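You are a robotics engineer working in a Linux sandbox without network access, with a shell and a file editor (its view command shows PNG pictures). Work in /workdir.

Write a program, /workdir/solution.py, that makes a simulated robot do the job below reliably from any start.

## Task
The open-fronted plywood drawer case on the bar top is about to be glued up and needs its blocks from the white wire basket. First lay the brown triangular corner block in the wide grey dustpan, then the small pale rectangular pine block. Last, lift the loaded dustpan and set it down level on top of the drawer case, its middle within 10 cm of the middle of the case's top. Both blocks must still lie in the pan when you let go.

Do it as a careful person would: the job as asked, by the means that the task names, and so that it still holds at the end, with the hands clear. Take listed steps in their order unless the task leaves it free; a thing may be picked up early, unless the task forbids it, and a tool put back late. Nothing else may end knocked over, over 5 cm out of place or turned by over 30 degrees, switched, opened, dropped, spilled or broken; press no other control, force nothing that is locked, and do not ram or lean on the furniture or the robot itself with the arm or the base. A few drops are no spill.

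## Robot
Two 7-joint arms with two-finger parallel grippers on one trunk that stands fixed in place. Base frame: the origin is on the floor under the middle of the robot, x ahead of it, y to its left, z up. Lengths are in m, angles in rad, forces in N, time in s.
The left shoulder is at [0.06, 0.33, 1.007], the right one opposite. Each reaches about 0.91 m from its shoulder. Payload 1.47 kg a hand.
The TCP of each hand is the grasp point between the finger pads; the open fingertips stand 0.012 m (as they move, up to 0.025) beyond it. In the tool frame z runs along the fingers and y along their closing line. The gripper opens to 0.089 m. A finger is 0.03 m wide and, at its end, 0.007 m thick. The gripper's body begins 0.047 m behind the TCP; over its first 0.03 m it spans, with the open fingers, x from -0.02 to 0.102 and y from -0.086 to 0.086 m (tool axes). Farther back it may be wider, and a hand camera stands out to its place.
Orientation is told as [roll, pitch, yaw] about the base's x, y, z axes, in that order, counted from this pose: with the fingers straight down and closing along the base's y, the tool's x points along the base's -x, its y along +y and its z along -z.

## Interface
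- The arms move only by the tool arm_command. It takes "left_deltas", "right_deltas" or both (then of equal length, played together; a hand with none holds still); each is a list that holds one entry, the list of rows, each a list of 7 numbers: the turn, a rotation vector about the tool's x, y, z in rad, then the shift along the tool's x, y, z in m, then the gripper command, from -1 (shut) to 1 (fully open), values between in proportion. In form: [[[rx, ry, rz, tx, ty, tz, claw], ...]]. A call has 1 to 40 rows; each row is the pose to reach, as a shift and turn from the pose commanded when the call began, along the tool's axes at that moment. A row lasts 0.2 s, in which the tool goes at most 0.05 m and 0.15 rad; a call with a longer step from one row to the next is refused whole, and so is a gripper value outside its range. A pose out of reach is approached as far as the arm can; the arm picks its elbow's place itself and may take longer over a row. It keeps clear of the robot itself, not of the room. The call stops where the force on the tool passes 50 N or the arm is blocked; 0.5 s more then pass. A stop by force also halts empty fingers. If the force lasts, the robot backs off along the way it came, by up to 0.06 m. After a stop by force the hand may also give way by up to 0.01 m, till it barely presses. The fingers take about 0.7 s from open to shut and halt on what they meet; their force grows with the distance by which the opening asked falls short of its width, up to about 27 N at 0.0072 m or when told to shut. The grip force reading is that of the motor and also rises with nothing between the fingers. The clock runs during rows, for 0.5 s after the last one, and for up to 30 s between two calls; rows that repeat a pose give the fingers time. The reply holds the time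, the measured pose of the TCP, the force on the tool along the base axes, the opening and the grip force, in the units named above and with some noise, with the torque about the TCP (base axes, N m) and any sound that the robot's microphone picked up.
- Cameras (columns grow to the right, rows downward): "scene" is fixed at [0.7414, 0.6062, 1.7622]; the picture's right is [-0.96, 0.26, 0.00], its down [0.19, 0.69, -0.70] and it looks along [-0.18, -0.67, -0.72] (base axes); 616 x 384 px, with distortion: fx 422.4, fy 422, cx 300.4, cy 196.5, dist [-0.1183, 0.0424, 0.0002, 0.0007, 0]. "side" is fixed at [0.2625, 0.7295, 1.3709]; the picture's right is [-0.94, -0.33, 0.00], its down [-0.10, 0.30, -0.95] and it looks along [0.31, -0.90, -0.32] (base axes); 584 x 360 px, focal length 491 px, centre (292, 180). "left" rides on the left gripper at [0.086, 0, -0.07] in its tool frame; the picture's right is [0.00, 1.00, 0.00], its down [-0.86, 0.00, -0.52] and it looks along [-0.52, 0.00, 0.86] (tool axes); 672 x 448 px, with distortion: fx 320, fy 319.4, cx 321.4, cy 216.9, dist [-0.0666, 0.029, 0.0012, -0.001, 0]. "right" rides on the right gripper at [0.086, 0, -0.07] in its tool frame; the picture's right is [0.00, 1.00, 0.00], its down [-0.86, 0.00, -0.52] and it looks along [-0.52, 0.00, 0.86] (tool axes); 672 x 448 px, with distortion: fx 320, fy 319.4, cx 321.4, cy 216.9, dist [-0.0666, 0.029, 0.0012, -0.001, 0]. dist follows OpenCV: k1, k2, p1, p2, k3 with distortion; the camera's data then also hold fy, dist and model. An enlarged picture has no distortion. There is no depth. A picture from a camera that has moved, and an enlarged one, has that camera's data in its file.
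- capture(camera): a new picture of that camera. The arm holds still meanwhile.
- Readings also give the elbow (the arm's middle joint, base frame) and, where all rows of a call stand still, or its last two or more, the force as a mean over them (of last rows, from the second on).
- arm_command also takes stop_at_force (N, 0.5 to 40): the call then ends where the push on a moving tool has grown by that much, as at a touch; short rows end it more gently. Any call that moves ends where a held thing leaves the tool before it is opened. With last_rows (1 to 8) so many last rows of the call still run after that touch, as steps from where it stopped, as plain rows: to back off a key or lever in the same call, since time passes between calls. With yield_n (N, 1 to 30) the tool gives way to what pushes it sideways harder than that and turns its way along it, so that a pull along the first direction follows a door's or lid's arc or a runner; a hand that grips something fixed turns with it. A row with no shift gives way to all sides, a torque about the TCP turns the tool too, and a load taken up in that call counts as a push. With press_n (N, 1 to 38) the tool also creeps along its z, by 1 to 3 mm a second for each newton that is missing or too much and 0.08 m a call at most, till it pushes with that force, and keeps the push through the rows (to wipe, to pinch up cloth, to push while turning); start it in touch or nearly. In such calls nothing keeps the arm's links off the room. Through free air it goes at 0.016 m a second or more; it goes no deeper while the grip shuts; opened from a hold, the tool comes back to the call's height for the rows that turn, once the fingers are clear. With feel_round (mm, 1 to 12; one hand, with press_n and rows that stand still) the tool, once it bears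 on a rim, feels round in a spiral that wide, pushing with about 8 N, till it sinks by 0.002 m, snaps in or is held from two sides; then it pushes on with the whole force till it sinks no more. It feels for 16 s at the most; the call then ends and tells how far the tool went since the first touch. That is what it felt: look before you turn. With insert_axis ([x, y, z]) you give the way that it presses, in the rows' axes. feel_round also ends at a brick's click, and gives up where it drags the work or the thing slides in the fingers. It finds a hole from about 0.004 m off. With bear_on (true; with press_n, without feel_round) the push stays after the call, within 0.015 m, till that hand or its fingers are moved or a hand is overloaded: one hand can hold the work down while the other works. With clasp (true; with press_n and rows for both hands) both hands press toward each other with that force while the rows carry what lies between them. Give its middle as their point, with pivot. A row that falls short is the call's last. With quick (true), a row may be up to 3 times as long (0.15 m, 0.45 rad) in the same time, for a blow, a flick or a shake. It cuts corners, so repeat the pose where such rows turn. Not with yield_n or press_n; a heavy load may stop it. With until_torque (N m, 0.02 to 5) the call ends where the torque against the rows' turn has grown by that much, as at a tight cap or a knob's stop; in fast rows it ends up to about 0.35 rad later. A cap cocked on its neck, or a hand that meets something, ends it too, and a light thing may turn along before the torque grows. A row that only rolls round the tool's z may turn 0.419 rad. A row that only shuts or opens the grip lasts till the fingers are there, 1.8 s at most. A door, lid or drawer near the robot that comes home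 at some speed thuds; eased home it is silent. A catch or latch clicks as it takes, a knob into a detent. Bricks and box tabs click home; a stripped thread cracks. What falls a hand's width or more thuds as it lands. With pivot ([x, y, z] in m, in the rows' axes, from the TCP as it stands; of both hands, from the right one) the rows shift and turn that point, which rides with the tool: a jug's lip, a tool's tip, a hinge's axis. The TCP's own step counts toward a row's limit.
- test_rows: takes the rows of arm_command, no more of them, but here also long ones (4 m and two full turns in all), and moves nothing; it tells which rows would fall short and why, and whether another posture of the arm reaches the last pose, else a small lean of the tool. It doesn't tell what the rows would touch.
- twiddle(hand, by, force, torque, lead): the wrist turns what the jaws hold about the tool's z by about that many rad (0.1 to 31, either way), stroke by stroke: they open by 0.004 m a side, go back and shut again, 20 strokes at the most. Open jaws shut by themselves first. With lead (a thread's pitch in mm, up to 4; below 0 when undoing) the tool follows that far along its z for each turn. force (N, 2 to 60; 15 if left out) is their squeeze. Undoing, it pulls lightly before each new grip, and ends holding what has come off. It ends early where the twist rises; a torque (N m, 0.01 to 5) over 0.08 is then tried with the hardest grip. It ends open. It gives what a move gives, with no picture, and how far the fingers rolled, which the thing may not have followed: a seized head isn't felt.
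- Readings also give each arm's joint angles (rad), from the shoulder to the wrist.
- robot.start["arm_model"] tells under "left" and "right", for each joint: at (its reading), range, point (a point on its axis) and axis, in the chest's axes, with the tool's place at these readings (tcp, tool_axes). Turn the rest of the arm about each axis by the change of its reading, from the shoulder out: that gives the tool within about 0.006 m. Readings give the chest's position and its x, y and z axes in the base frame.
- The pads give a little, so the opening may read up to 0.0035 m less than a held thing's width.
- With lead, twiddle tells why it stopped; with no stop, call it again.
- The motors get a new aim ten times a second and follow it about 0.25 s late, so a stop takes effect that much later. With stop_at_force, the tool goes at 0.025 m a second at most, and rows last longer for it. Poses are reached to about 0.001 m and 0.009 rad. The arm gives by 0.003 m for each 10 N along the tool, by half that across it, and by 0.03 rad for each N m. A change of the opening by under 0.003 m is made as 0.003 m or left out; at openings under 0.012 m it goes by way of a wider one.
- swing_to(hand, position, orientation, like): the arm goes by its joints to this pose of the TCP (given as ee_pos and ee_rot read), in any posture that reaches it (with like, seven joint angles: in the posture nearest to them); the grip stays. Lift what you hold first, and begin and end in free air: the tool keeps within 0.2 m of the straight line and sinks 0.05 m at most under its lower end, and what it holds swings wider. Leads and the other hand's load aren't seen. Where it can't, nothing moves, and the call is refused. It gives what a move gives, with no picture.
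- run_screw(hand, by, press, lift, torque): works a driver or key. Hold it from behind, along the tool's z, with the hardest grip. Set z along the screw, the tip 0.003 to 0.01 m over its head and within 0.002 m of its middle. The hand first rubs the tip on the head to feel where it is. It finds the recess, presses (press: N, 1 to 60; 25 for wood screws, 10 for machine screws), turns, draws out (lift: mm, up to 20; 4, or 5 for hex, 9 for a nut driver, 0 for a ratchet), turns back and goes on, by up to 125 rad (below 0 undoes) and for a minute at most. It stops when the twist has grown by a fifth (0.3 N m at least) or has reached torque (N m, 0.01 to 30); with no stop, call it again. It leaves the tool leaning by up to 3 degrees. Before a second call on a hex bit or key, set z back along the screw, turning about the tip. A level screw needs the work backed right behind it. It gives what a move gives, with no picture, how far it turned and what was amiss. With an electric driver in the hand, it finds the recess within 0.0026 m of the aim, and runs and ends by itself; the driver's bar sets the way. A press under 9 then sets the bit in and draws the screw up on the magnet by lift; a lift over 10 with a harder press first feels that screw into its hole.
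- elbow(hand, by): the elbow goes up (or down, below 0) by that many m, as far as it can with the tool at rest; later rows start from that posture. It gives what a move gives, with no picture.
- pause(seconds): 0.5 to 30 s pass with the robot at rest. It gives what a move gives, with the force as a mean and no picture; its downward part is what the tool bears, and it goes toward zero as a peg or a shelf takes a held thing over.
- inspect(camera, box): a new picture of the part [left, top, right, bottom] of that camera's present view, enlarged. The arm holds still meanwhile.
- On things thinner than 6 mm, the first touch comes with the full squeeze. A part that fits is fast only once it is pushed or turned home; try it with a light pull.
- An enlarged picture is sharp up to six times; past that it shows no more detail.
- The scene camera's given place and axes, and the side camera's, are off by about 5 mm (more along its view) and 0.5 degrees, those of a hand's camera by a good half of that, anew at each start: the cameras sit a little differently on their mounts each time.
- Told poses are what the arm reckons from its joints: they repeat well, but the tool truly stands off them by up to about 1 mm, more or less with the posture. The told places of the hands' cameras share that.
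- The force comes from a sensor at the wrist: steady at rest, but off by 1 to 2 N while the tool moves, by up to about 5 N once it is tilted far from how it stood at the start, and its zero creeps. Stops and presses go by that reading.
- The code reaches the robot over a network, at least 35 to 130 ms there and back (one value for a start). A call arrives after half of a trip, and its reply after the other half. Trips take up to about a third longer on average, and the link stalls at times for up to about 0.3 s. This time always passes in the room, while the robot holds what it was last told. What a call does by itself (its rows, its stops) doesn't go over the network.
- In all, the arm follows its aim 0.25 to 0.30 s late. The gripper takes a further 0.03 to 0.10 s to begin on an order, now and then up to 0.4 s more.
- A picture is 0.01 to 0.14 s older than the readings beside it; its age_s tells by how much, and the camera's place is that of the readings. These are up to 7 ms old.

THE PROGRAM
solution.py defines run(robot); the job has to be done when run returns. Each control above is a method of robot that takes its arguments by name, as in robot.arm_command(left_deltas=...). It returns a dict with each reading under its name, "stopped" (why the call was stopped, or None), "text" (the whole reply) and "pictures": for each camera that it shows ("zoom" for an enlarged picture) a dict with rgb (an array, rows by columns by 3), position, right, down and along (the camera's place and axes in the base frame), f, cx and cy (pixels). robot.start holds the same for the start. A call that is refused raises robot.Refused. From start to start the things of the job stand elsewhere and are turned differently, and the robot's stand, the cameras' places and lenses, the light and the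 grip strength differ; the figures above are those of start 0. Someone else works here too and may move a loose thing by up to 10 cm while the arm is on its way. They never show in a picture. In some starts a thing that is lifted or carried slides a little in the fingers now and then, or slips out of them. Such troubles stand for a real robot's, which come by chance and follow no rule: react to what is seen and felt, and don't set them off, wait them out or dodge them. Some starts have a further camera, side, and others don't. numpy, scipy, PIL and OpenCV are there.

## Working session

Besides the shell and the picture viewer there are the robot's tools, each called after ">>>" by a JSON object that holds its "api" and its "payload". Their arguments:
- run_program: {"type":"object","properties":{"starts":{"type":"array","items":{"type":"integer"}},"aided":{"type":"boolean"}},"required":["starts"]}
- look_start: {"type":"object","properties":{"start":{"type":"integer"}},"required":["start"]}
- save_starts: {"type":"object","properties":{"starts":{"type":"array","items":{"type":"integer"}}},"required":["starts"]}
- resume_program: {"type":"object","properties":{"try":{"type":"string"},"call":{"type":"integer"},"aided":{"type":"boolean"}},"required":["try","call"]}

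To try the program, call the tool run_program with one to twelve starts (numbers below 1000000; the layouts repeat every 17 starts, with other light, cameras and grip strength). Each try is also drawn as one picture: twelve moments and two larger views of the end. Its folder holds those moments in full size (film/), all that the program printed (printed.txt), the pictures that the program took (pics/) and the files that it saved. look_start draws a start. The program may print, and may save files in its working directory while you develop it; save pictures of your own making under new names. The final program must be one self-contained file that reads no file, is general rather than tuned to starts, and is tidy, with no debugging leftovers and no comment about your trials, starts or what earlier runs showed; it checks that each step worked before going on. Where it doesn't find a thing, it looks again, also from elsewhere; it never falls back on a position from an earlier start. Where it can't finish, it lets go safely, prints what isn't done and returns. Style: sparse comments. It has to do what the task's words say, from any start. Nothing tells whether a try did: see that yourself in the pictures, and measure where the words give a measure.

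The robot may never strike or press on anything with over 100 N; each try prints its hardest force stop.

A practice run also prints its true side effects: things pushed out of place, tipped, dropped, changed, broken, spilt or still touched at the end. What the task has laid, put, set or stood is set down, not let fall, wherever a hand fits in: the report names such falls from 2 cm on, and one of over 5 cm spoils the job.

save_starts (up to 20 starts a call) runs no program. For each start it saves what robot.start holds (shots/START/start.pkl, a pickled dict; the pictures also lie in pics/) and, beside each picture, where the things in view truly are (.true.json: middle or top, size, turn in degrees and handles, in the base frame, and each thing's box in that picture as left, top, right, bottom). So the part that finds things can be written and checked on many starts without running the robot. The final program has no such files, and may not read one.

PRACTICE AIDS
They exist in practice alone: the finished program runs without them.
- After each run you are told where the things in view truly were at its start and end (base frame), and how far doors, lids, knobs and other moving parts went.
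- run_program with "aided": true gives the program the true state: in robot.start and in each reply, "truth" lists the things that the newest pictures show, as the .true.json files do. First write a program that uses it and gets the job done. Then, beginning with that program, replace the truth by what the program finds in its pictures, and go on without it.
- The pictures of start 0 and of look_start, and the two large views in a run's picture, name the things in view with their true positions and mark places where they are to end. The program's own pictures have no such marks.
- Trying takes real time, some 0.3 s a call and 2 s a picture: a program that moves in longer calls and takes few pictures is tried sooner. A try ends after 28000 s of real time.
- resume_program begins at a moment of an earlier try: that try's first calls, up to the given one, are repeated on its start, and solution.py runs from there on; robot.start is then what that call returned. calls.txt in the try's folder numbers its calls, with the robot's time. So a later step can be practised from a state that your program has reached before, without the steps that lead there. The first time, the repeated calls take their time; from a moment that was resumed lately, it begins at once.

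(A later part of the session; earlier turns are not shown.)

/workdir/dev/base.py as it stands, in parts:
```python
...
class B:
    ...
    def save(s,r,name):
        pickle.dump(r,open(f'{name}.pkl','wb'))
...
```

>>> {"api": "run_program", "payload": {"starts": [119,137,116,106,92,93,97,98,104,135]}}

```text
start 119: the program ran to its end; ended at 343 s after 210 calls; force stops 0; side effects: none; picture: runs/045_start119/film.png
truly, at the start (base frame, m): corner block middle [0.55, 0.09, 0.92], turned -90.0 degrees; dustpan middle [0.523, -0.42, 0.927], turned 74.0 degrees; pine block middle [0.55, 0.23, 0.91], turned 0.0 degrees; plywood drawer case middle [0.867, -0.101, 0.965], turned 93.0 degrees; freezer basket middle [0.55, 0.16, 0.98], turned 0.0 degrees; cancel button middle [0.4, -0.225, 0.815], slid to -0.0 (shut 0.0, open 0.002); dishwasher start button middle [0.4, -0.32, 0.819], slid to -0.0 (shut 0.0, open 0.002); rinse program button middle [0.4, -0.176, 0.815], slid to -0.0 (shut 0.0, open 0.002); rapid program button middle [0.4, -0.152, 0.815], slid to -0.0 (shut 0.0, open 0.002); glass program button middle [0.4, -0.129, 0.815], slid to -0.0 (shut 0.0, open 0.002)
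truly, at the end (base frame, m): corner block middle [0.873, -0.124, 1.059], turned -69.0 degrees; dustpan middle [0.803, -0.098, 1.067], turned 4.0 degrees; pine block middle [0.84, -0.023, 1.049], turned -141.0 degrees; plywood drawer case middle [0.867, -0.101, 0.965], turned 93.0 degrees; freezer basket middle [0.55, 0.16, 0.98], turned 0.0 degrees
truly, parts that move: cancel button slides from 0 (shut) to 2 (open) mm: -0 at the start, -0 to -0 on the way, -0 at the end; dishwasher start button slides from 0 (shut) to 2 (open) mm: -0 at the start, -0 to -0 on the way, -0 at the end; rinse program button slides from 0 (shut) to 2 (open) mm: -0 at the start, -0 to -0 on the way, -0 at the end; rapid program button slides from 0 (shut) to 2 (open) mm: -0 at the start, -0 to -0 on the way, -0 at the end; glass program button slides from 0 (shut) to 2 (open) mm: -0 at the start, -0 to -0 on the way, -0 at the end; started nail slides from 0 (shut) to 20 (open) mm: 20 at the start, 20 to 20 on the way, 20 at the end; tape hook slides from 0 (shut) to 600 (open) mm: -0 at the start, -0 to -0 on the way, -0 at the end; dishwasher door turns from 0 (shut) to 88 (open) degrees: 0 at the start, 0 to 0 on the way, 0 at the end
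Setback: the dustpan slipped out of the fingers.
Setback: the corner block slipped out of the fingers.
Setback: the corner block slipped out of the fingers.
Done: both blocks lie in the pan, which stands on the middle of the case.

start 137: the program ran to its end; ended at 313 s after 180 calls; force stops 0; side effects: none; picture: runs/045_start137/film.png
truly, at the start (base frame, m): corner block middle [0.4, -0.06, 0.92], turned -90.0 degrees; dustpan middle [0.417, -0.456, 0.927], turned -80.0 degrees; pine block middle [0.4, 0.08, 0.91], turned 0.0 degrees; plywood drawer case middle [0.815, -0.454, 0.965], turned -93.0 degrees; freezer basket middle [0.4, 0.01, 0.98], turned 0.0 degrees; tape hook middle [0.433, 0.238, 0.917], slid to -0.0 (shut 0.0, open 0.6); tape measure lock middle [0.48, 0.234, 0.917], slid to 0.0 (shut 0.0, open 0.013); heavy program button middle [0.25, -0.208, 0.815], slid to -0.0 (shut 0.0, open 0.002); tape measure middle [0.468, 0.281, 0.917], turned -90.0 degrees; normal program button middle [0.25, -0.231, 0.815], slid to -0.0 (shut 0.0, open 0.002); glass program button middle [0.25, -0.278, 0.815], slid to -0.0 (shut 0.0, open 0.002); rapid program button middle [0.25, -0.302, 0.815], slid to -0.0 (shut 0.0, open 0.002); eco program button middle [0.25, -0.255, 0.815], slid to -0.0 (shut 0.0, open 0.002); rinse program button middle [0.25, -0.326, 0.815], slid to -0.0 (shut 0.0, open 0.002)
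truly, at the end (base frame, m): corner block middle [0.837, -0.418, 1.059], turned -78.0 degrees; dustpan middle [0.761, -0.449, 1.068], turned -3.0 degrees; pine block middle [0.824, -0.492, 1.049], turned 57.0 degrees; plywood drawer case middle [0.815, -0.454, 0.965], turned -93.0 degrees; started screw middle [0.744, -0.259, 1.051], slid to 0.0001 (shut 0.0, open 0.016); tape hook middle [0.433, 0.238, 0.917], slid to -0.0 (shut 0.0, open 0.6); tape measure middle [0.468, 0.281, 0.917], turned -90.0 degrees; tape measure lock middle [0.48, 0.234, 0.917], slid to 0.0 (shut 0.0, open 0.013)
truly, parts that move: tape hook slides from 0 (shut) to 600 (open) mm: -0 at the start, -0 to -0 on the way, -0 at the end; tape measure lock slides from 0 (shut) to 13 (open) mm: 0 at the start, 0 to 0 on the way, 0 at the end; heavy program button slides from 0 (shut) to 2 (open) mm: -0 at the start, -0 to -0 on the way, -0 at the end; normal program button slides from 0 (shut) to 2 (open) mm: -0 at the start, -0 to -0 on the way, -0 at the end; glass program button slides from 0 (shut) to 2 (open) mm: -0 at the start, -0 to -0 on the way, -0 at the end; rapid program button slides from 0 (shut) to 2 (open) mm: -0 at the start, -0 to -0 on the way, -0 at the end; eco program button slides from 0 (shut) to 2 (open) mm: -0 at the start, -0 to -0 on the way, -0 at the end; rinse program button slides from 0 (shut) to 2 (open) mm: -0 at the start, -0 to -0 on the way, -0 at the end
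Setback: the corner block slipped out of the fingers.
Setback: the corner block slipped out of the fingers.
Done: both blocks lie in the pan, which stands on the middle of the case.

start 116: the program ran to its end; ended at 247 s after 134 calls; force stops 0; side effects: none; picture: runs/045_start116/film.png
truly, at the start (base frame, m): corner block middle [0.55, 0.19, 0.92], turned -90.0 degrees; dustpan middle [0.533, -0.248, 0.927], turned -64.0 degrees; pine block middle [0.55, 0.33, 0.91], turned 0.0 degrees; plywood drawer case middle [0.888, -0.223, 0.965], turned 95.0 degrees; dishwasher start button middle [0.4, -0.22, 0.819], slid to -0.0 (shut 0.0, open 0.002); cancel button middle [0.4, -0.125, 0.815], slid to -0.0 (shut 0.0, open 0.002); rinse program button middle [0.4, -0.075, 0.815], slid to -0.0 (shut 0.0, open 0.002); rapid program button middle [0.4, -0.052, 0.815], slid to -0.0 (shut 0.0, open 0.002); glass program button middle [0.4, -0.028, 0.815], slid to -0.0 (shut 0.0, open 0.002); eco program button middle [0.4, -0.005, 0.815], slid to -0.0 (shut 0.0, open 0.002); freezer basket middle [0.55, 0.26, 0.98], turned 0.0 degrees; heavy program button middle [0.4, 0.042, 0.815], slid to -0.0 (shut 0.0, open 0.002); normal program button middle [0.4, 0.019, 0.815], slid to -0.0 (shut 0.0, open 0.002)
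truly, at the end (base frame, m): corner block middle [0.867, -0.175, 1.059], turned 110.0 degrees; dustpan middle [0.838, -0.222, 1.068], turned 5.0 degrees; pine block middle [0.895, -0.275, 1.049], turned 5.0 degrees; plywood drawer case middle [0.888, -0.223, 0.965], turned 95.0 degrees; freezer basket middle [0.55, 0.26, 0.98], turned 0.0 degrees
truly, parts that move: dishwasher start button slides from 0 (shut) to 2 (open) mm: -0 at the start, -0 to -0 on the way, -0 at the end; cancel button slides from 0 (shut) to 2 (open) mm: -0 at the start, -0 to -0 on the way, -0 at the end; rinse program button slides from 0 (shut) to 2 (open) mm: -0 at the start, -0 to -0 on the way, -0 at the end; rapid program button slides from 0 (shut) to 2 (open) mm: -0 at the start, -0 to -0 on the way, -0 at the end; glass program button slides from 0 (shut) to 2 (open) mm: -0 at the start, -0 to -0 on the way, -0 at the end; eco program button slides from 0 (shut) to 2 (open) mm: -0 at the start, -0 to -0 on the way, -0 at the end; heavy program button slides from 0 (shut) to 2 (open) mm: -0 at the start, -0 to -0 on the way, -0 at the end; normal program button slides from 0 (shut) to 2 (open) mm: -0 at the start, -0 to -0 on the way, -0 at the end
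Done: both blocks lie in the pan, which stands on the middle of the case.

start 106: the program ran to its end; ended at 219 s after 128 calls; force stops 0; side effects: none; picture: runs/045_start106/film.png
truly, at the start (base frame, m): corner block middle [0.45, 0.49, 0.92], turned -90.0 degrees; dustpan middle [0.426, 0.069, 0.927], turned -2.0 degrees; pine block middle [0.45, 0.63, 0.91], turned 0.0 degrees; plywood drawer case middle [0.825, 0.171, 0.965], turned 94.0 degrees; dishwasher start button middle [0.3, 0.08, 0.819], slid to -0.0 (shut 0.0, open 0.002); cancel button middle [0.3, 0.175, 0.815], slid to -0.0 (shut 0.0, open 0.002); rinse program button middle [0.3, 0.224, 0.815], slid to -0.0 (shut 0.0, open 0.002)
truly, at the end (base frame, m): corner block middle [0.802, 0.208, 1.059], turned 170.0 degrees; dustpan middle [0.772, 0.167, 1.068], turned 4.0 degrees; pine block middle [0.829, 0.114, 1.049], turned -11.0 degrees; plywood drawer case middle [0.825, 0.171, 0.965], turned 94.0 degrees
truly, parts that move: dishwasher start button slides from 0 (shut) to 2 (open) mm: -0 at the start, -0 to -0 on the way, -0 at the end; cancel button slides from 0 (shut) to 2 (open) mm: -0 at the start, -0 to -0 on the way, -0 at the end; rinse program button slides from 0 (shut) to 2 (open) mm: -0 at the start, -0 to -0 on the way, -0 at the end; tape hook slides from 0 (shut) to 600 (open) mm: -0 at the start, -0 to -0 on the way, -0 at the end; tape measure lock slides from 0 (shut) to 13 (open) mm: 0 at the start, 0 to 0 on the way, 0 at the end; started nail slides from 0 (shut) to 20 (open) mm: 20 at the start, 20 to 20 on the way, 20 at the end; dishwasher door turns from 0 (shut) to 88 (open) degrees: 0 at the start, 0 to 0 on the way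, 0 at the end; short bar clamp jaw slides from 0 (shut) to 167 (open) mm: 15 at the start, 15 to 15 on the way, 15 at the end
Setback: the dustpan slipped out of the fingers.
Done: both blocks lie in the pan, which stands on the middle of the case.

start 92: the program ran to its end; ended at 349 s after 163 calls; force stops 0; side effects: none; picture: runs/045_start92/film.png
truly, at the start (base frame, m): corner block middle [0.491, 0.189, 0.92], turned -91.0 degrees; dustpan middle [0.473, -0.267, 0.927], turned 77.0 degrees; pine block middle [0.485, 0.329, 0.91], turned 0.0 degrees; plywood drawer case middle [0.841, -0.181, 0.965], turned 69.0 degrees; freezer basket middle [0.486, 0.259, 0.98], turned 0.0 degrees; heavy program button middle [0.35, 0.042, 0.815], slid to -0.0 (shut 0.0, open 0.002); dishwasher start button middle [0.35, -0.22, 0.819], slid to -0.0 (shut 0.0, open 0.002); normal program button middle [0.35, 0.019, 0.815], slid to -0.0 (shut 0.0, open 0.002); eco program button middle [0.35, -0.005, 0.815], slid to -0.0 (shut 0.0, open 0.002); glass program button middle [0.35, -0.028, 0.815], slid to -0.0 (shut 0.0, open 0.002)
truly, at the end (base frame, m): corner block middle [0.862, -0.139, 1.059], turned -96.0 degrees; dustpan middle [0.783, -0.153, 1.067], turned -21.0 degrees; pine block middle [0.857, -0.214, 1.05], turned -110.0 degrees; plywood drawer case middle [0.841, -0.181, 0.965], turned 69.0 degrees; freezer basket middle [0.486, 0.259, 0.98], turned 0.0 degrees; started nail middle [0.706, -0.193, 1.035], slid to 0.02 (shut 0.0, open 0.02)
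truly, parts that move: heavy program button slides from 0 (shut) to 2 (open) mm: -0 at the start, -0 to -0 on the way, -0 at the end; dishwasher start button slides from 0 (shut) to 2 (open) mm: -0 at the start, -0 to -0 on the way, -0 at the end; normal program button slides from 0 (shut) to 2 (open) mm: -0 at the start, -0 to -0 on the way, -0 at the end; eco program button slides from 0 (shut) to 2 (open) mm: -0 at the start, -0 to -0 on the way, -0 at the end; glass program button slides from 0 (shut) to 2 (open) mm: -0 at the start, -0 to -0 on the way, -0 at the end; started nail slides from 0 (shut) to 20 (open) mm: 20 at the start, 20 to 20 on the way, 20 at the end; tape measure lock slides from 0 (shut) to 13 (open) mm: 0 at the start, 0 to 0 on the way, 0 at the end; tape hook slides from 0 (shut) to 600 (open) mm: -0 at the start, -0 to -0 on the way, -0 at the end
Setback: the corner block slipped out of the fingers.
Done: both blocks lie in the pan, which stands on the middle of the case.

start 93: the program ran to its end; ended at 1677 s after 750 calls; force stops 1, the hardest at 57 N; side effects: none; picture: runs/045_start93/film.png
truly, at the start (base frame, m): corner block middle [0.496, 0.187, 0.92], turned -90.0 degrees; dustpan middle [0.52, -0.278, 0.927], turned 90.0 degrees; pine block middle [0.488, 0.327, 0.91], turned 1.0 degrees; plywood drawer case middle [0.853, -0.067, 0.965], turned 87.0 degrees; freezer basket middle [0.491, 0.257, 0.98], turned 1.0 degrees; dishwasher start button middle [0.35, -0.22, 0.819], slid to -0.0 (shut 0.0, open 0.002); heavy program button middle [0.35, 0.042, 0.815], slid to -0.0 (shut 0.0, open 0.002); normal program button middle [0.35, 0.019, 0.815], slid to -0.0 (shut 0.0, open 0.002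)
truly, at the end (base frame, m): corner block middle [0.882, 0.018, 1.078], turned 8.0 degrees; dustpan middle [0.817, -0.026, 1.077], turned -3.0 degrees; pine block middle [0.92, -0.024, 1.048], turned -59.0 degrees; plywood drawer case middle [0.868, -0.062, 0.965], turned 86.0 degrees
truly, parts that move: dishwasher start button slides from 0 (shut) to 2 (open) mm: -0 at the start, -0 to -0 on the way, -0 at the end; heavy program button slides from 0 (shut) to 2 (open) mm: -0 at the start, -0 to -0 on the way, -0 at the end; normal program button slides from 0 (shut) to 2 (open) mm: -0 at the start, -0 to -0 on the way, -0 at the end; tape hook slides from 0 (shut) to 600 (open) mm: -0 at the start, -0 to -0 on the way, -0 at the end; tape measure lock slides from 0 (shut) to 13 (open) mm: 0 at the start, 0 to 0 on the way, 0 at the end; started nail slides from 0 (shut) to 20 (open) mm: 20 at the start, 20 to 20 on the way, 20 at the end; dishwasher door turns from 0 (shut) to 88 (open) degrees: 0 at the start, 0 to 0 on the way, 0 at the end; short bar clamp trigger turns from 0 (shut) to 24 (open) degrees: -0 at the start, -0 to -0 on the way, -0 at the end
Setback: the right arm did not arrive (stopped in row 28 (right hand): the force on the tool passed its limit at 57 N (the readings are from after the stop); the commanded pose is now the measured one).
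Setback: the pine block is not to be seen at its place.
Setback: the pine block is not to be seen at its place.
Setback: the pine block is not to be seen at its place.
Setback: the pine block is not to be seen at its place.
Setback: the pine block is not to be seen at its place.
Setback: the pine block is not to be seen at its place.
Setback: the pine block is not to be seen at its place.
Setback: the pine block is not to be seen at its place.
Setback: the pine block is not to be seen at its place.
Setback: the pine block is not to be seen at its place.
Setback: the pine block is not to be seen at its place.
Setback: the pine block is not to be seen at its place.
Setback: the pine block is not to be seen at its place.
Setback: the pine block is not to be seen at its place.
Setback: the pine block is not to be seen at its place.
Setback: the pine block is not to be seen at its place.
Setback: the pine block is not to be seen at its place.
Setback: the pine block is not to be seen at its place.
Setback: the pine block has moved.
Setback: the fingers did not close well on the pine block.
Setback: the dustpan and the pine block could not be found.
Setback: the dustpan and the corner block and the pine block could not be found.
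Setback: the dustpan and the pine block could not be found.
Setback: the dustpan and the pine block could not be found.
Not done: the dustpan and the pine block could not be found.

start 97: the program ran to its end; ended at 244 s after 150 calls; force stops 0; side effects: none; picture: runs/045_start97/film.png
truly, at the start (base frame, m): corner block middle [0.45, 0.49, 0.92], turned -90.0 degrees; dustpan middle [0.434, -0.011, 0.927], turned 7.0 degrees; pine block middle [0.45, 0.63, 0.91], turned 0.0 degrees; plywood drawer case middle [0.835, 0.243, 0.965], turned 94.0 degrees; dishwasher start button middle [0.3, 0.08, 0.819], slid to -0.0 (shut 0.0, open 0.002); cancel button middle [0.3, 0.175, 0.815], slid to -0.0 (shut 0.0, open 0.002); rinse program button middle [0.3, 0.225, 0.815], slid to -0.0 (shut 0.0, open 0.002)
truly, at the end (base frame, m): corner block middle [0.815, 0.201, 1.058], turned 169.0 degrees; dustpan middle [0.782, 0.239, 1.068], turned 4.0 degrees; pine block middle [0.828, 0.304, 1.049], turned -26.0 degrees; plywood drawer case middle [0.835, 0.243, 0.965], turned 94.0 degrees; started nail middle [0.718, 0.175, 1.035], slid to 0.02 (shut 0.0, open 0.02)
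truly, parts that move: dishwasher start button slides from 0 (shut) to 2 (open) mm: -0 at the start, -0 to -0 on the way, -0 at the end; cancel button slides from 0 (shut) to 2 (open) mm: -0 at the start, -0 to -0 on the way, -0 at the end; rinse program button slides from 0 (shut) to 2 (open) mm: -0 at the start, -0 to -0 on the way, -0 at the end; started nail slides from 0 (shut) to 20 (open) mm: 20 at the start, 20 to 20 on the way, 20 at the end; tape hook slides from 0 (shut) to 600 (open) mm: -0 at the start, -0 to -0 on the way, -0 at the end; tape measure lock slides from 0 (shut) to 13 (open) mm: 0 at the start, 0 to 0 on the way, 0 at the end; cordless driver trigger slides from 0 (shut) to 8 (open) mm: -0 at the start, -0 to -0 on the way, -0 at the end; short bar clamp trigger turns from 0 (shut) to 24 (open) degrees: -0 at the start, -0 to -0 on the way, -0 at the end
Setback: the corner block slipped out of the fingers.
Setback: the corner block slipped out of the fingers.
Done: both blocks lie in the pan, which stands on the middle of the case.

start 98: the program ran to its end; ended at 238 s after 134 calls; force stops 0; side effects: none; picture: runs/045_start98/film.png
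truly, at the start (base frame, m): corner block middle [0.55, 0.14, 0.92], turned -90.0 degrees; dustpan middle [0.498, -0.305, 0.927], turned 94.0 degrees; pine block middle [0.55, 0.28, 0.91], turned 0.0 degrees; plywood drawer case middle [0.896, -0.217, 0.965], turned -108.0 degrees; freezer basket middle [0.55, 0.21, 0.98], turned 0.0 degrees; heavy program button middle [0.4, -0.008, 0.815], slid to -0.0 (shut 0.0, open 0.002); normal program button middle [0.4, -0.032, 0.815], slid to -0.0 (shut 0.0, open 0.002); eco program button middle [0.4, -0.055, 0.815], slid to -0.0 (shut 0.0, open 0.002); glass program button middle [0.4, -0.079, 0.815], slid to -0.0 (shut 0.0, open 0.002); rapid program button middle [0.4, -0.102, 0.815], slid to -0.0 (shut 0.0, open 0.002)
truly, at the end (base frame, m): corner block middle [0.894, -0.243, 1.059], turned 74.0 degrees; dustpan middle [0.843, -0.21, 1.068], turned -18.0 degrees; pine block middle [0.912, -0.164, 1.049], turned -165.0 degrees; plywood drawer case middle [0.896, -0.217, 0.965], turned -108.0 degrees; freezer basket middle [0.55, 0.21, 0.98], turned 0.0 degrees
truly, parts that move: heavy program button slides from 0 (shut) to 2 (open) mm: -0 at the start, -0 to -0 on the way, -0 at the end; normal program button slides from 0 (shut) to 2 (open) mm: -0 at the start, -0 to -0 on the way, -0 at the end; eco program button slides from 0 (shut) to 2 (open) mm: -0 at the start, -0 to -0 on the way, -0 at the end; glass program button slides from 0 (shut) to 2 (open) mm: -0 at the start, -0 to -0 on the way, -0 at the end; rapid program button slides from 0 (shut) to 2 (open) mm: -0 at the start, -0 to -0 on the way, -0 at the end; tape hook slides from 0 (shut) to 600 (open) mm: -0 at the start, -0 to -0 on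 the way, -0 at the end; tape measure lock slides from 0 (shut) to 13 (open) mm: 0 at the start, 0 to 0 on the way, 0 at the end; half driven screw slides from 0 (shut) to 16 (open) mm: 9.7 at the start, 9.7 to 9.7 on the way, 9.7 at the end
Setback: the corner block has moved.
Done: both blocks lie in the pan, which stands on the middle of the case.

start 104: the program ran to its end; ended at 202 s after 122 calls; force stops 0; side effects: none; picture: runs/045_start104/film.png
truly, at the start (base frame, m): corner block middle [0.493, 0.189, 0.92], turned -92.0 degrees; dustpan middle [0.503, -0.13, 0.927], turned 94.0 degrees; pine block middle [0.489, 0.33, 0.91], turned -1.0 degrees; plywood drawer case middle [0.86, -0.108, 0.965], turned 76.0 degrees; freezer basket middle [0.489, 0.26, 0.98], turned -1.0 degrees; dishwasher start button middle [0.35, -0.22, 0.819], slid to -0.0 (shut 0.0, open 0.002)
truly, at the end (base frame, m): corner block middle [0.834, -0.138, 1.058], turned 91.0 degrees; dustpan middle [0.811, -0.096, 1.068], turned -14.0 degrees; pine block middle [0.86, -0.062, 1.049], turned -133.0 degrees; plywood drawer case middle [0.86, -0.108, 0.965], turned 76.0 degrees; freezer basket middle [0.489, 0.26, 0.98], turned -1.0 degrees
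truly, parts that move: dishwasher start button slides from 0 (shut) to 2 (open) mm: -0 at the start, -0 to -0 on the way, -0 at the end; tape hook slides from 0 (shut) to 600 (open) mm: -0 at the start, -0 to -0 on the way, -0 at the end; tape measure lock slides from 0 (shut) to 13 (open) mm: 0 at the start, 0 to 0 on the way, 0 at the end; started nail slides from 0 (shut) to 20 (open) mm: 20 at the start, 20 to 20 on the way, 20 at the end; short bar clamp trigger turns from 0 (shut) to 24 (open) degrees: -0 at the start, -0 to -0 on the way, -0 at the end; short bar clamp jaw slides from 0 (shut) to 167 (open) mm: 15 at the start, 15 to 15 on the way, 15 at the end; cordless driver trigger slides from 0 (shut) to 8 (open) mm: -0 at the start, -0 to -0 on the way, -0 at the end; short bar clamp release button slides from 0 (shut) to 3 (open) mm: -0 at the start, -0 to -0 on the way, -0 at the end
Setback: the corner block is not to be seen at its place.
Done: both blocks lie in the pan, which stands on the middle of the case.

start 135: the program ran to its end; ended at 237 s after 144 calls; force stops 0; side effects: none; picture: runs/045_start135/film.png
truly, at the start (base frame, m): corner block middle [0.494, 0.187, 0.92], turned -90.0 degrees; dustpan middle [0.453, -0.199, 0.927], turned -100.0 degrees; pine block middle [0.486, 0.328, 0.91], turned 1.0 degrees; plywood drawer case middle [0.821, -0.163, 0.965], turned -87.0 degrees; half driven screw middle [0.752, -0.358, 1.041], slid to 0.0097 (shut 0.0, open 0.016); freezer basket middle [0.488, 0.258, 0.98], turned 1.0 degrees; misplaced screw middle [0.805, -0.224, 1.035], slid to 0.016 (shut 0.0, open 0.016)
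truly, at the end (base frame, m): corner block middle [0.799, -0.12, 1.058], turned 108.0 degrees; dustpan middle [0.769, -0.165, 1.068], turned 3.0 degrees; pine block middle [0.823, -0.223, 1.05], turned 4.0 degrees; plywood drawer case middle [0.821, -0.163, 0.965], turned -87.0 degrees; freezer basket middle [0.488, 0.258, 0.98], turned 1.0 degrees
truly, parts that move: half driven screw slides from 0 (shut) to 16 (open) mm: 9.7 at the start, 9.7 to 9.7 on the way, 9.7 at the end; misplaced screw slides from 0 (shut) to 16 (open) mm: 16 at the start, 16 to 16 on the way, 16 at the end; started screw slides from 0 (shut) to 16 (open) mm: 0.1 at the start, 0.1 to 0.1 on the way, 0.1 at the end; dishwasher door turns from 0 (shut) to 88 (open) degrees: 0 at the start, 0 to 0 on the way, 0 at the end; tape hook slides from 0 (shut) to 600 (open) mm: -0 at the start, -0 to -0 on the way, -0 at the end; tape measure lock slides from 0 (shut) to 13 (open) mm: 0 at the start, 0 to 0 on the way, 0 at the end; short bar clamp trigger turns from 0 (shut) to 24 (open) degrees: -0 at the start, -0 to -0 on the way, -0 at the end; short bar clamp release button slides from 0 (shut) to 3 (open) mm: -0 at the start, -0 to -0 on the way, -0 at the end
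Done: both blocks lie in the pan, which stands on the middle of the case.
```

View /workdir/runs/045_start93/film.png

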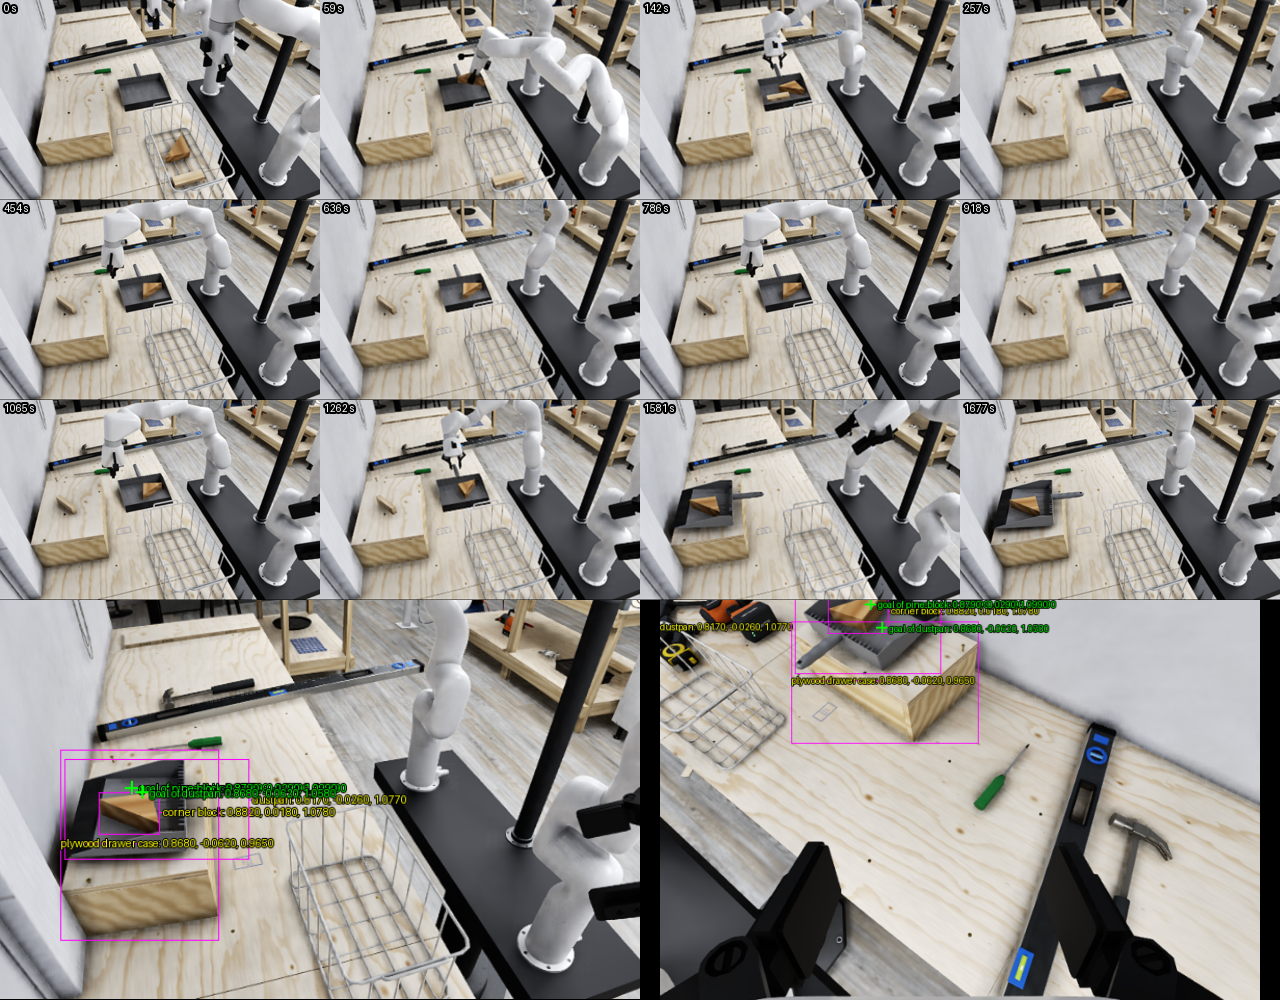

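```bash
cd /workdir; sed -n '1,175p' runs/045_start93/calls.txt | awk '{printf "%s:%s:%s ", $1,$2,substr($4,1,3)}'; echo; ls runs/045_start93/pics | head -150 | grep png | tr '\n' ' '; ls runs/045_start93/film; python - <<'E'
import numpy as np
R={119:((.873,-.124),(.803,-.098,4),(.84,-.023),(.867,-.101)),137:((.837,-.418),(.761,-.449,-3),(.824,-.492),(.815,-.454)),116:((.867,-.175),(.838,-.222,5),(.895,-.275),(.888,-.223)),106:((.802,.208),(.772,.167,4),(.829,.114),(.825,.171)),92:((.862,-.139),(.783,-.153,-21),(.857,-.214),(.841,-.181)),97:((.815,.201),(.782,.239,4),(.828,.304),(.835,.243)),98:((.894,-.243),(.843,-.21,-18),(.912,-.164),(.896,-.217)),104:((.834,-.138),(.811,-.096,-14),(.86,-.062),(.86,-.108)),135:((.799,-.12),(.769,-.165,3),(.823,-.223),(.821,-.163))}
for k,(c,p,n,s) in R.items():
    a=np.radians(p[2]); M=np.array([[np.cos(a),np.sin(a)],[-np.sin(a),np.cos(a)]])
    print(k,'pan-case %.3f'%np.hypot(p[0]-s[0],p[1]-s[1]),'corner',(M@np.subtract(c,p[:2])).round(3),'pine',(M@np.subtract(n,p[:2])).round(3))
E
```

```text
1:3.0:swi 2:5.0:swi 3:7.5:swi 4:9.1:swi 5:10.7:swi 6:13.0:swi 7:13.0:cap 8:13.1:cap 9:14.5:arm 10:16.1:arm 11:16.1:cap 12:16.2:cap 13:27.0:swi 14:29.4:swi 15:31.3:swi 16:32.2:arm 17:32.3:cap 18:38.2:arm 19:38.2:cap 20:39.1:arm 21:42.3:arm 22:44.0:arm 23:45.1:arm 24:47.1:arm 25:48.1:arm 26:52.8:arm 27:54.2:arm 28:54.2:cap 29:59.2:arm 30:59.2:cap 31:60.3:arm 32:63.7:arm 33:64.7:arm 34:66.7:arm 35:68.4:arm 36:70.4:swi 37:73.0:swi 38:73.0:cap 39:73.1:cap 40:74.5:arm 41:76.0:arm 42:76.0:cap 43:76.1:cap 44:80.4:swi 45:81.7:swi 46:82.6:arm 47:82.7:cap 48:88.3:arm 49:88.4:cap 50:89.3:arm 51:92.5:arm 52:94.2:arm 53:95.3:arm 54:97.3:arm 55:98.3:arm 56:101.9:arm 57:103.2:arm 58:103.2:cap 59:108.0:arm 60:108.0:cap 61:109.0:arm 62:112.3:arm 63:113.3:arm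 64:115.4:arm 65:117.1:arm 66:120.0:swi 67:122.0:arm 68:124.5:swi 69:124.6:cap 70:124.7:cap 71:126.2:arm 72:127.6:arm 73:127.6:cap 74:127.7:cap 75:131.9:swi 76:134.2:swi 77:135.9:swi 78:136.8:arm 79:136.9:cap 80:142.4:arm 81:142.5:cap 82:143.5:arm 83:146.7:arm 84:147.8:arm 85:149.6:arm 86:152.2:arm 87:152.2:cap 88:152.3:cap 89:152.3:cap 90:158.9:arm 91:160.4:arm 92:166.4:arm 93:175.0:arm 94:176.6:arm 95:177.6:arm 96:178.6:arm 97:180.5:arm 98:182.3:arm 99:184.0:swi 100:185.6:swi 101:186.8:arm 102:188.5:swi 103:188.5:cap 104:188.6:cap 105:190.0:arm 106:191.4:arm 107:191.5:cap 108:191.6:cap 109:205.2:swi 110:207.5:swi 111:207.6:cap 112:207.7:cap 113:209.2:arm 114:210.6:arm 115:210.6:cap 116:210.7:cap 117:226.4:swi 118:227.8:swi 119:227.9:cap 120:228.0:cap 121:229.5:arm 122:230.9:arm 123:230.9:cap 124:231.0:cap 125:257.5:swi 126:259.1:swi 127:260.5:swi 128:262.0:arm 129:262.1:cap 130:262.2:cap 131:262.4:cap 132:264.1:arm 133:265.6:swi 134:267.6:swi 135:269.0:arm 136:272.1:swi 137:272.1:cap 138:272.2:cap 139:273.6:arm 140:274.9:arm 141:275.0:cap 142:275.0:cap 143:286.4:swi 144:287.8:swi 145:289.0:arm 146:289.0:cap 147:292.9:arm 148:292.9:cap 149:293.8:arm 150:297.0:arm 151:298.7:arm 152:299.9:arm 153:301.4:arm 154:302.6:arm 155:304.2:arm 156:305.4:arm 157:305.4:cap 158:310.2:arm 159:310.2:cap 160:310.4:cap 161:311.5:arm 162:314.9:arm 163:315.9:arm 164:317.9:arm 165:319.4:arm 166:320.9:swi 167:323.6:swi 168:323.6:cap 169:323.6:cap 170:325.2:arm 171:326.8:arm 172:326.8:cap 173:326.9:cap 174:336.8:swi 175:338.6:swi 
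000_left.png 000_right.png 000_scene.png 000_side.png 009_left.png 010_right.png 013_left.png 014_right.png 021_left.png 024_left.png 035_left.png 038_left.png 048_left.png 049_right.png 053_left.png 054_right.png 059_left.png 062_left.png 073_left.png 076_left.png 087_left.png 088_right.png 091_left.png 092_right.png 098_right.png 101_right.png 108_right.png 109_left.png 110_scene.png 127_left.png 128_right.png 131_left.png 132_right.png 136_left.png 137_right.png 140_left.png 141_right.png 145_left.png 146_right.png 149_left.png 150_right.png 156_right.png 157_left.png 158_scene.png 164_left.png 165_right.png 168_left.png 169_right.png 174_right.png 176_right.png 186_right.png 188_right.png 189_left.png 198_left.png 199_right.png 202_left.png 203_right.png 207_left.png 208_right.png 211_left.png 212_right.png 217_right.png 218_left.png 219_scene.png 224_left.png 225_right.png 228_left.png 229_right.png 233_left.png 234_right.png 237_left.png 238_right.png 244_right.png 245_left.png 246_scene.png 00_0s.png
01_59s.png
02_142s.png
03_257s.png
04_454s.png
05_636s.png
06_786s.png
07_918s.png
08_1065s.png
09_1262s.png
10_1581s.png
11_1677s.png
119 pan-case 0.064 corner [ 0.068 -0.031] pine [0.042 0.072]
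137 pan-case 0.054 corner [0.074 0.035] pine [ 0.065 -0.04 ]
116 pan-case 0.050 corner [0.033 0.044] pine [ 0.052 -0.058]
106 pan-case 0.053 corner [0.033 0.039] pine [ 0.053 -0.057]
92 pan-case 0.064 corner [0.069 0.041] pine [ 0.091 -0.03 ]
97 pan-case 0.053 corner [ 0.03 -0.04] pine [0.05  0.062]
98 pan-case 0.053 corner [ 0.059 -0.016] pine [0.051 0.065]
104 pan-case 0.050 corner [ 0.032 -0.035] pine [0.039 0.045]
135 pan-case 0.052 corner [0.032 0.043] pine [ 0.051 -0.061]
```

```bash
cd /workdir/runs/045_start93/pics; python - <<'E'
from PIL import Image
n=['101_right','108_right','109_left','110_scene','127_left','132_right']
im=Image.new('RGB',(672*2,448*3))
for i,k in enumerate(n): im.paste(Image.open(k+'.png'),(672*(i%2),448*(i//2)))
im.save('/workdir/dev/m93.png')
E
cat 108_right.json | head -c 600
```

```text
{"position": [0.5188, -0.3347, 1.2616], "right": [1.0, 0.006, 0.0018], "down": [0.0064, -0.9691, -0.2465], "along": [0.0002, 0.2465, -0.9692], "f": 320.0, "cx": 321.4, "cy": 216.9, "fy": 319.4, "dist": [-0.0666, 0.029, 0.0012, -0.001, 0], "model": "radial", "age_s": 0.095}
```

View /workdir/dev/m93.png

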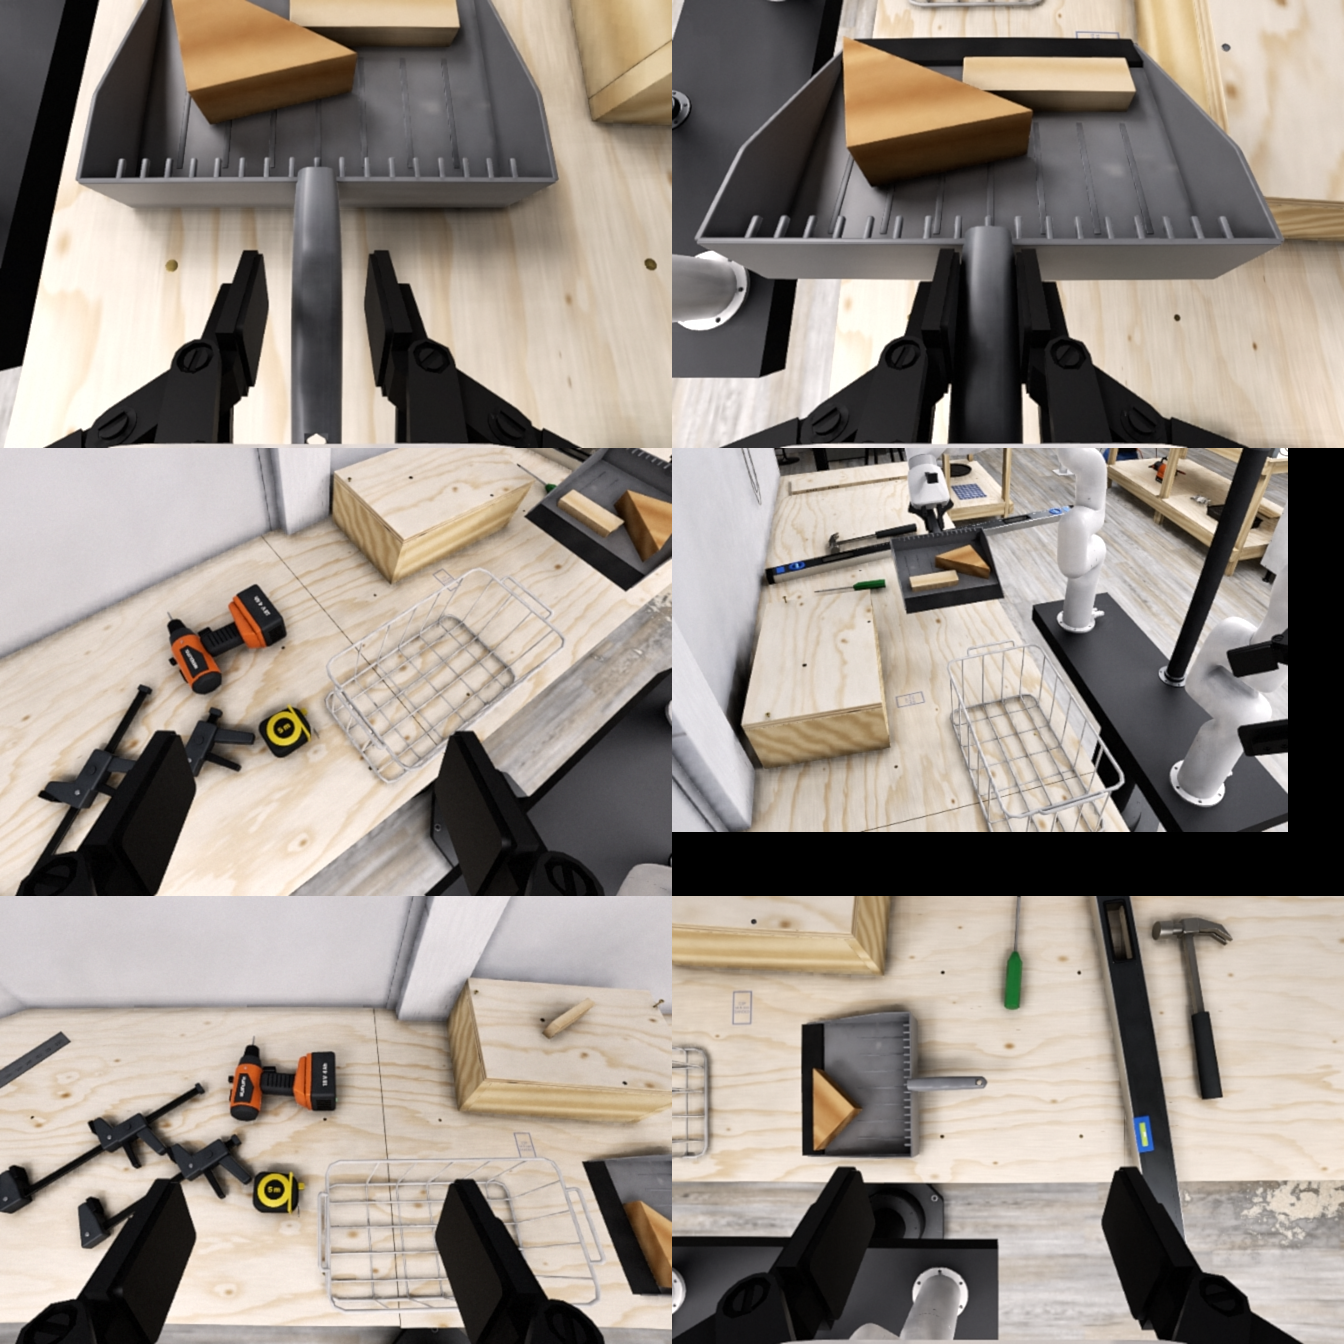

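```bash
cd /workdir && cmp solution.py dev/final_045.py && echo same && wc -l solution.py && python3 -m py_compile solution.py && echo compiles && grep -nE "open\(|pickle|truth|imread|imwrite|np\.load|np\.save|\.json" solution.py; grep -nE "^(import|from) " solution.py; grep -nE "#" solution.py | head -60
```

```text
same
1383 solution.py
compiles
2:from contextlib import suppress
3:from dataclasses import dataclass, replace
4:from functools import cache
5:from itertools import islice, product
7:import cv2
8:import numpy as np
9:from scipy.spatial import ConvexHull
10:from scipy.spatial.transform import Rotation
12:BAR = 0.895             # height of the bar top
13:CRUISE = 1.17           # TCP height that clears everything on the bar
16:SCREW_HEIGHT = 0.025    # screws may stand proud near the ends of the case's top
38:# ---------------------------------------------------------------- geometry
154:# A block lies flat, unless it has tumbled onto a narrow side.
225:# ---------------------------------------------------------------- sight
236:# Cues are worked out from log brightness and warmth of colour, both relative to the bar top.
246:# Wood that lies in the pan or behind it tells nothing about the pan's edges.
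396:    quality: float      # about 0.5 for a true match and 0 for none
397:    seen: float         # how much of the thing was in sight, in good views
404:    # The pine's faint tint spills into its shadow, so only the bright top has sharp edges.
445:# The quality from which a match is believed; things come before those that they may bear.
585:# ---------------------------------------------------------------- arms
588:    STRETCH = 0.632     # greatest shoulder-to-wrist distance that is planned with
589:    TWIST = 2.6         # greatest turn of the hand from the middle of its range
600:        self.mishaps = []       # tool poses that did not work out
794:        # After a large turn in one go the wrist may come out bent over backward, where it has little play.
830:# ---------------------------------------------------------------- planning
835:    pose: np.ndarray        # the tool in the frame of the thing
839:    side: int = 0           # side of the pan's handle on which the back wall is pinched
847:    goal: np.ndarray        # where the thing goes
848:    side: int = 0           # side of the pan for the heavy block, or side to which it is tipped
920:        # One pad lies on the long side and the other on the right-angled edge.
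963:    # The strip along the lip is raised: it keeps a block in, but one that lies on it slides off.
1009:    # The lowest edge of the fingertips goes over the middle of the top, or the block would tip.
1014:    # A block on a narrow side rocks back unless it is drawn far enough to fall flat.
1021:        # The block lags behind the fingertips and may go only three quarters of the way.
1055:# A plain pinch lets the pan swing down; in this grip the fingertips bear on the back wall and the palm on the handle.
1121:    # A block that has yet to be dragged free is left out of the reckoning.
1149:    # The bar is taken to begin just before the nearest thing that stands on it.
1176:# ---------------------------------------------------------------- the job
1184:        self.origin = None      # where the held thing was picked up
1185:        self.slack = 0.0        # grows while things keep seeming to have moved
1186:        self.unplaced = None    # what was picked up last, until it has been set down by hand
1187:        self.mendings = 0       # steps spent on blocks that are in the pan already
1231:        # An early stop is only believed once another push gets no further.
1247:            # Draw away from the wires, which would catch the block.
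1352:        # A pan that is held by its wall can jolt its load out, so it is rather shifted to where the handle serves.
1354:            # The corner block is laid anew if the pan cannot be carried with it on that side.
```

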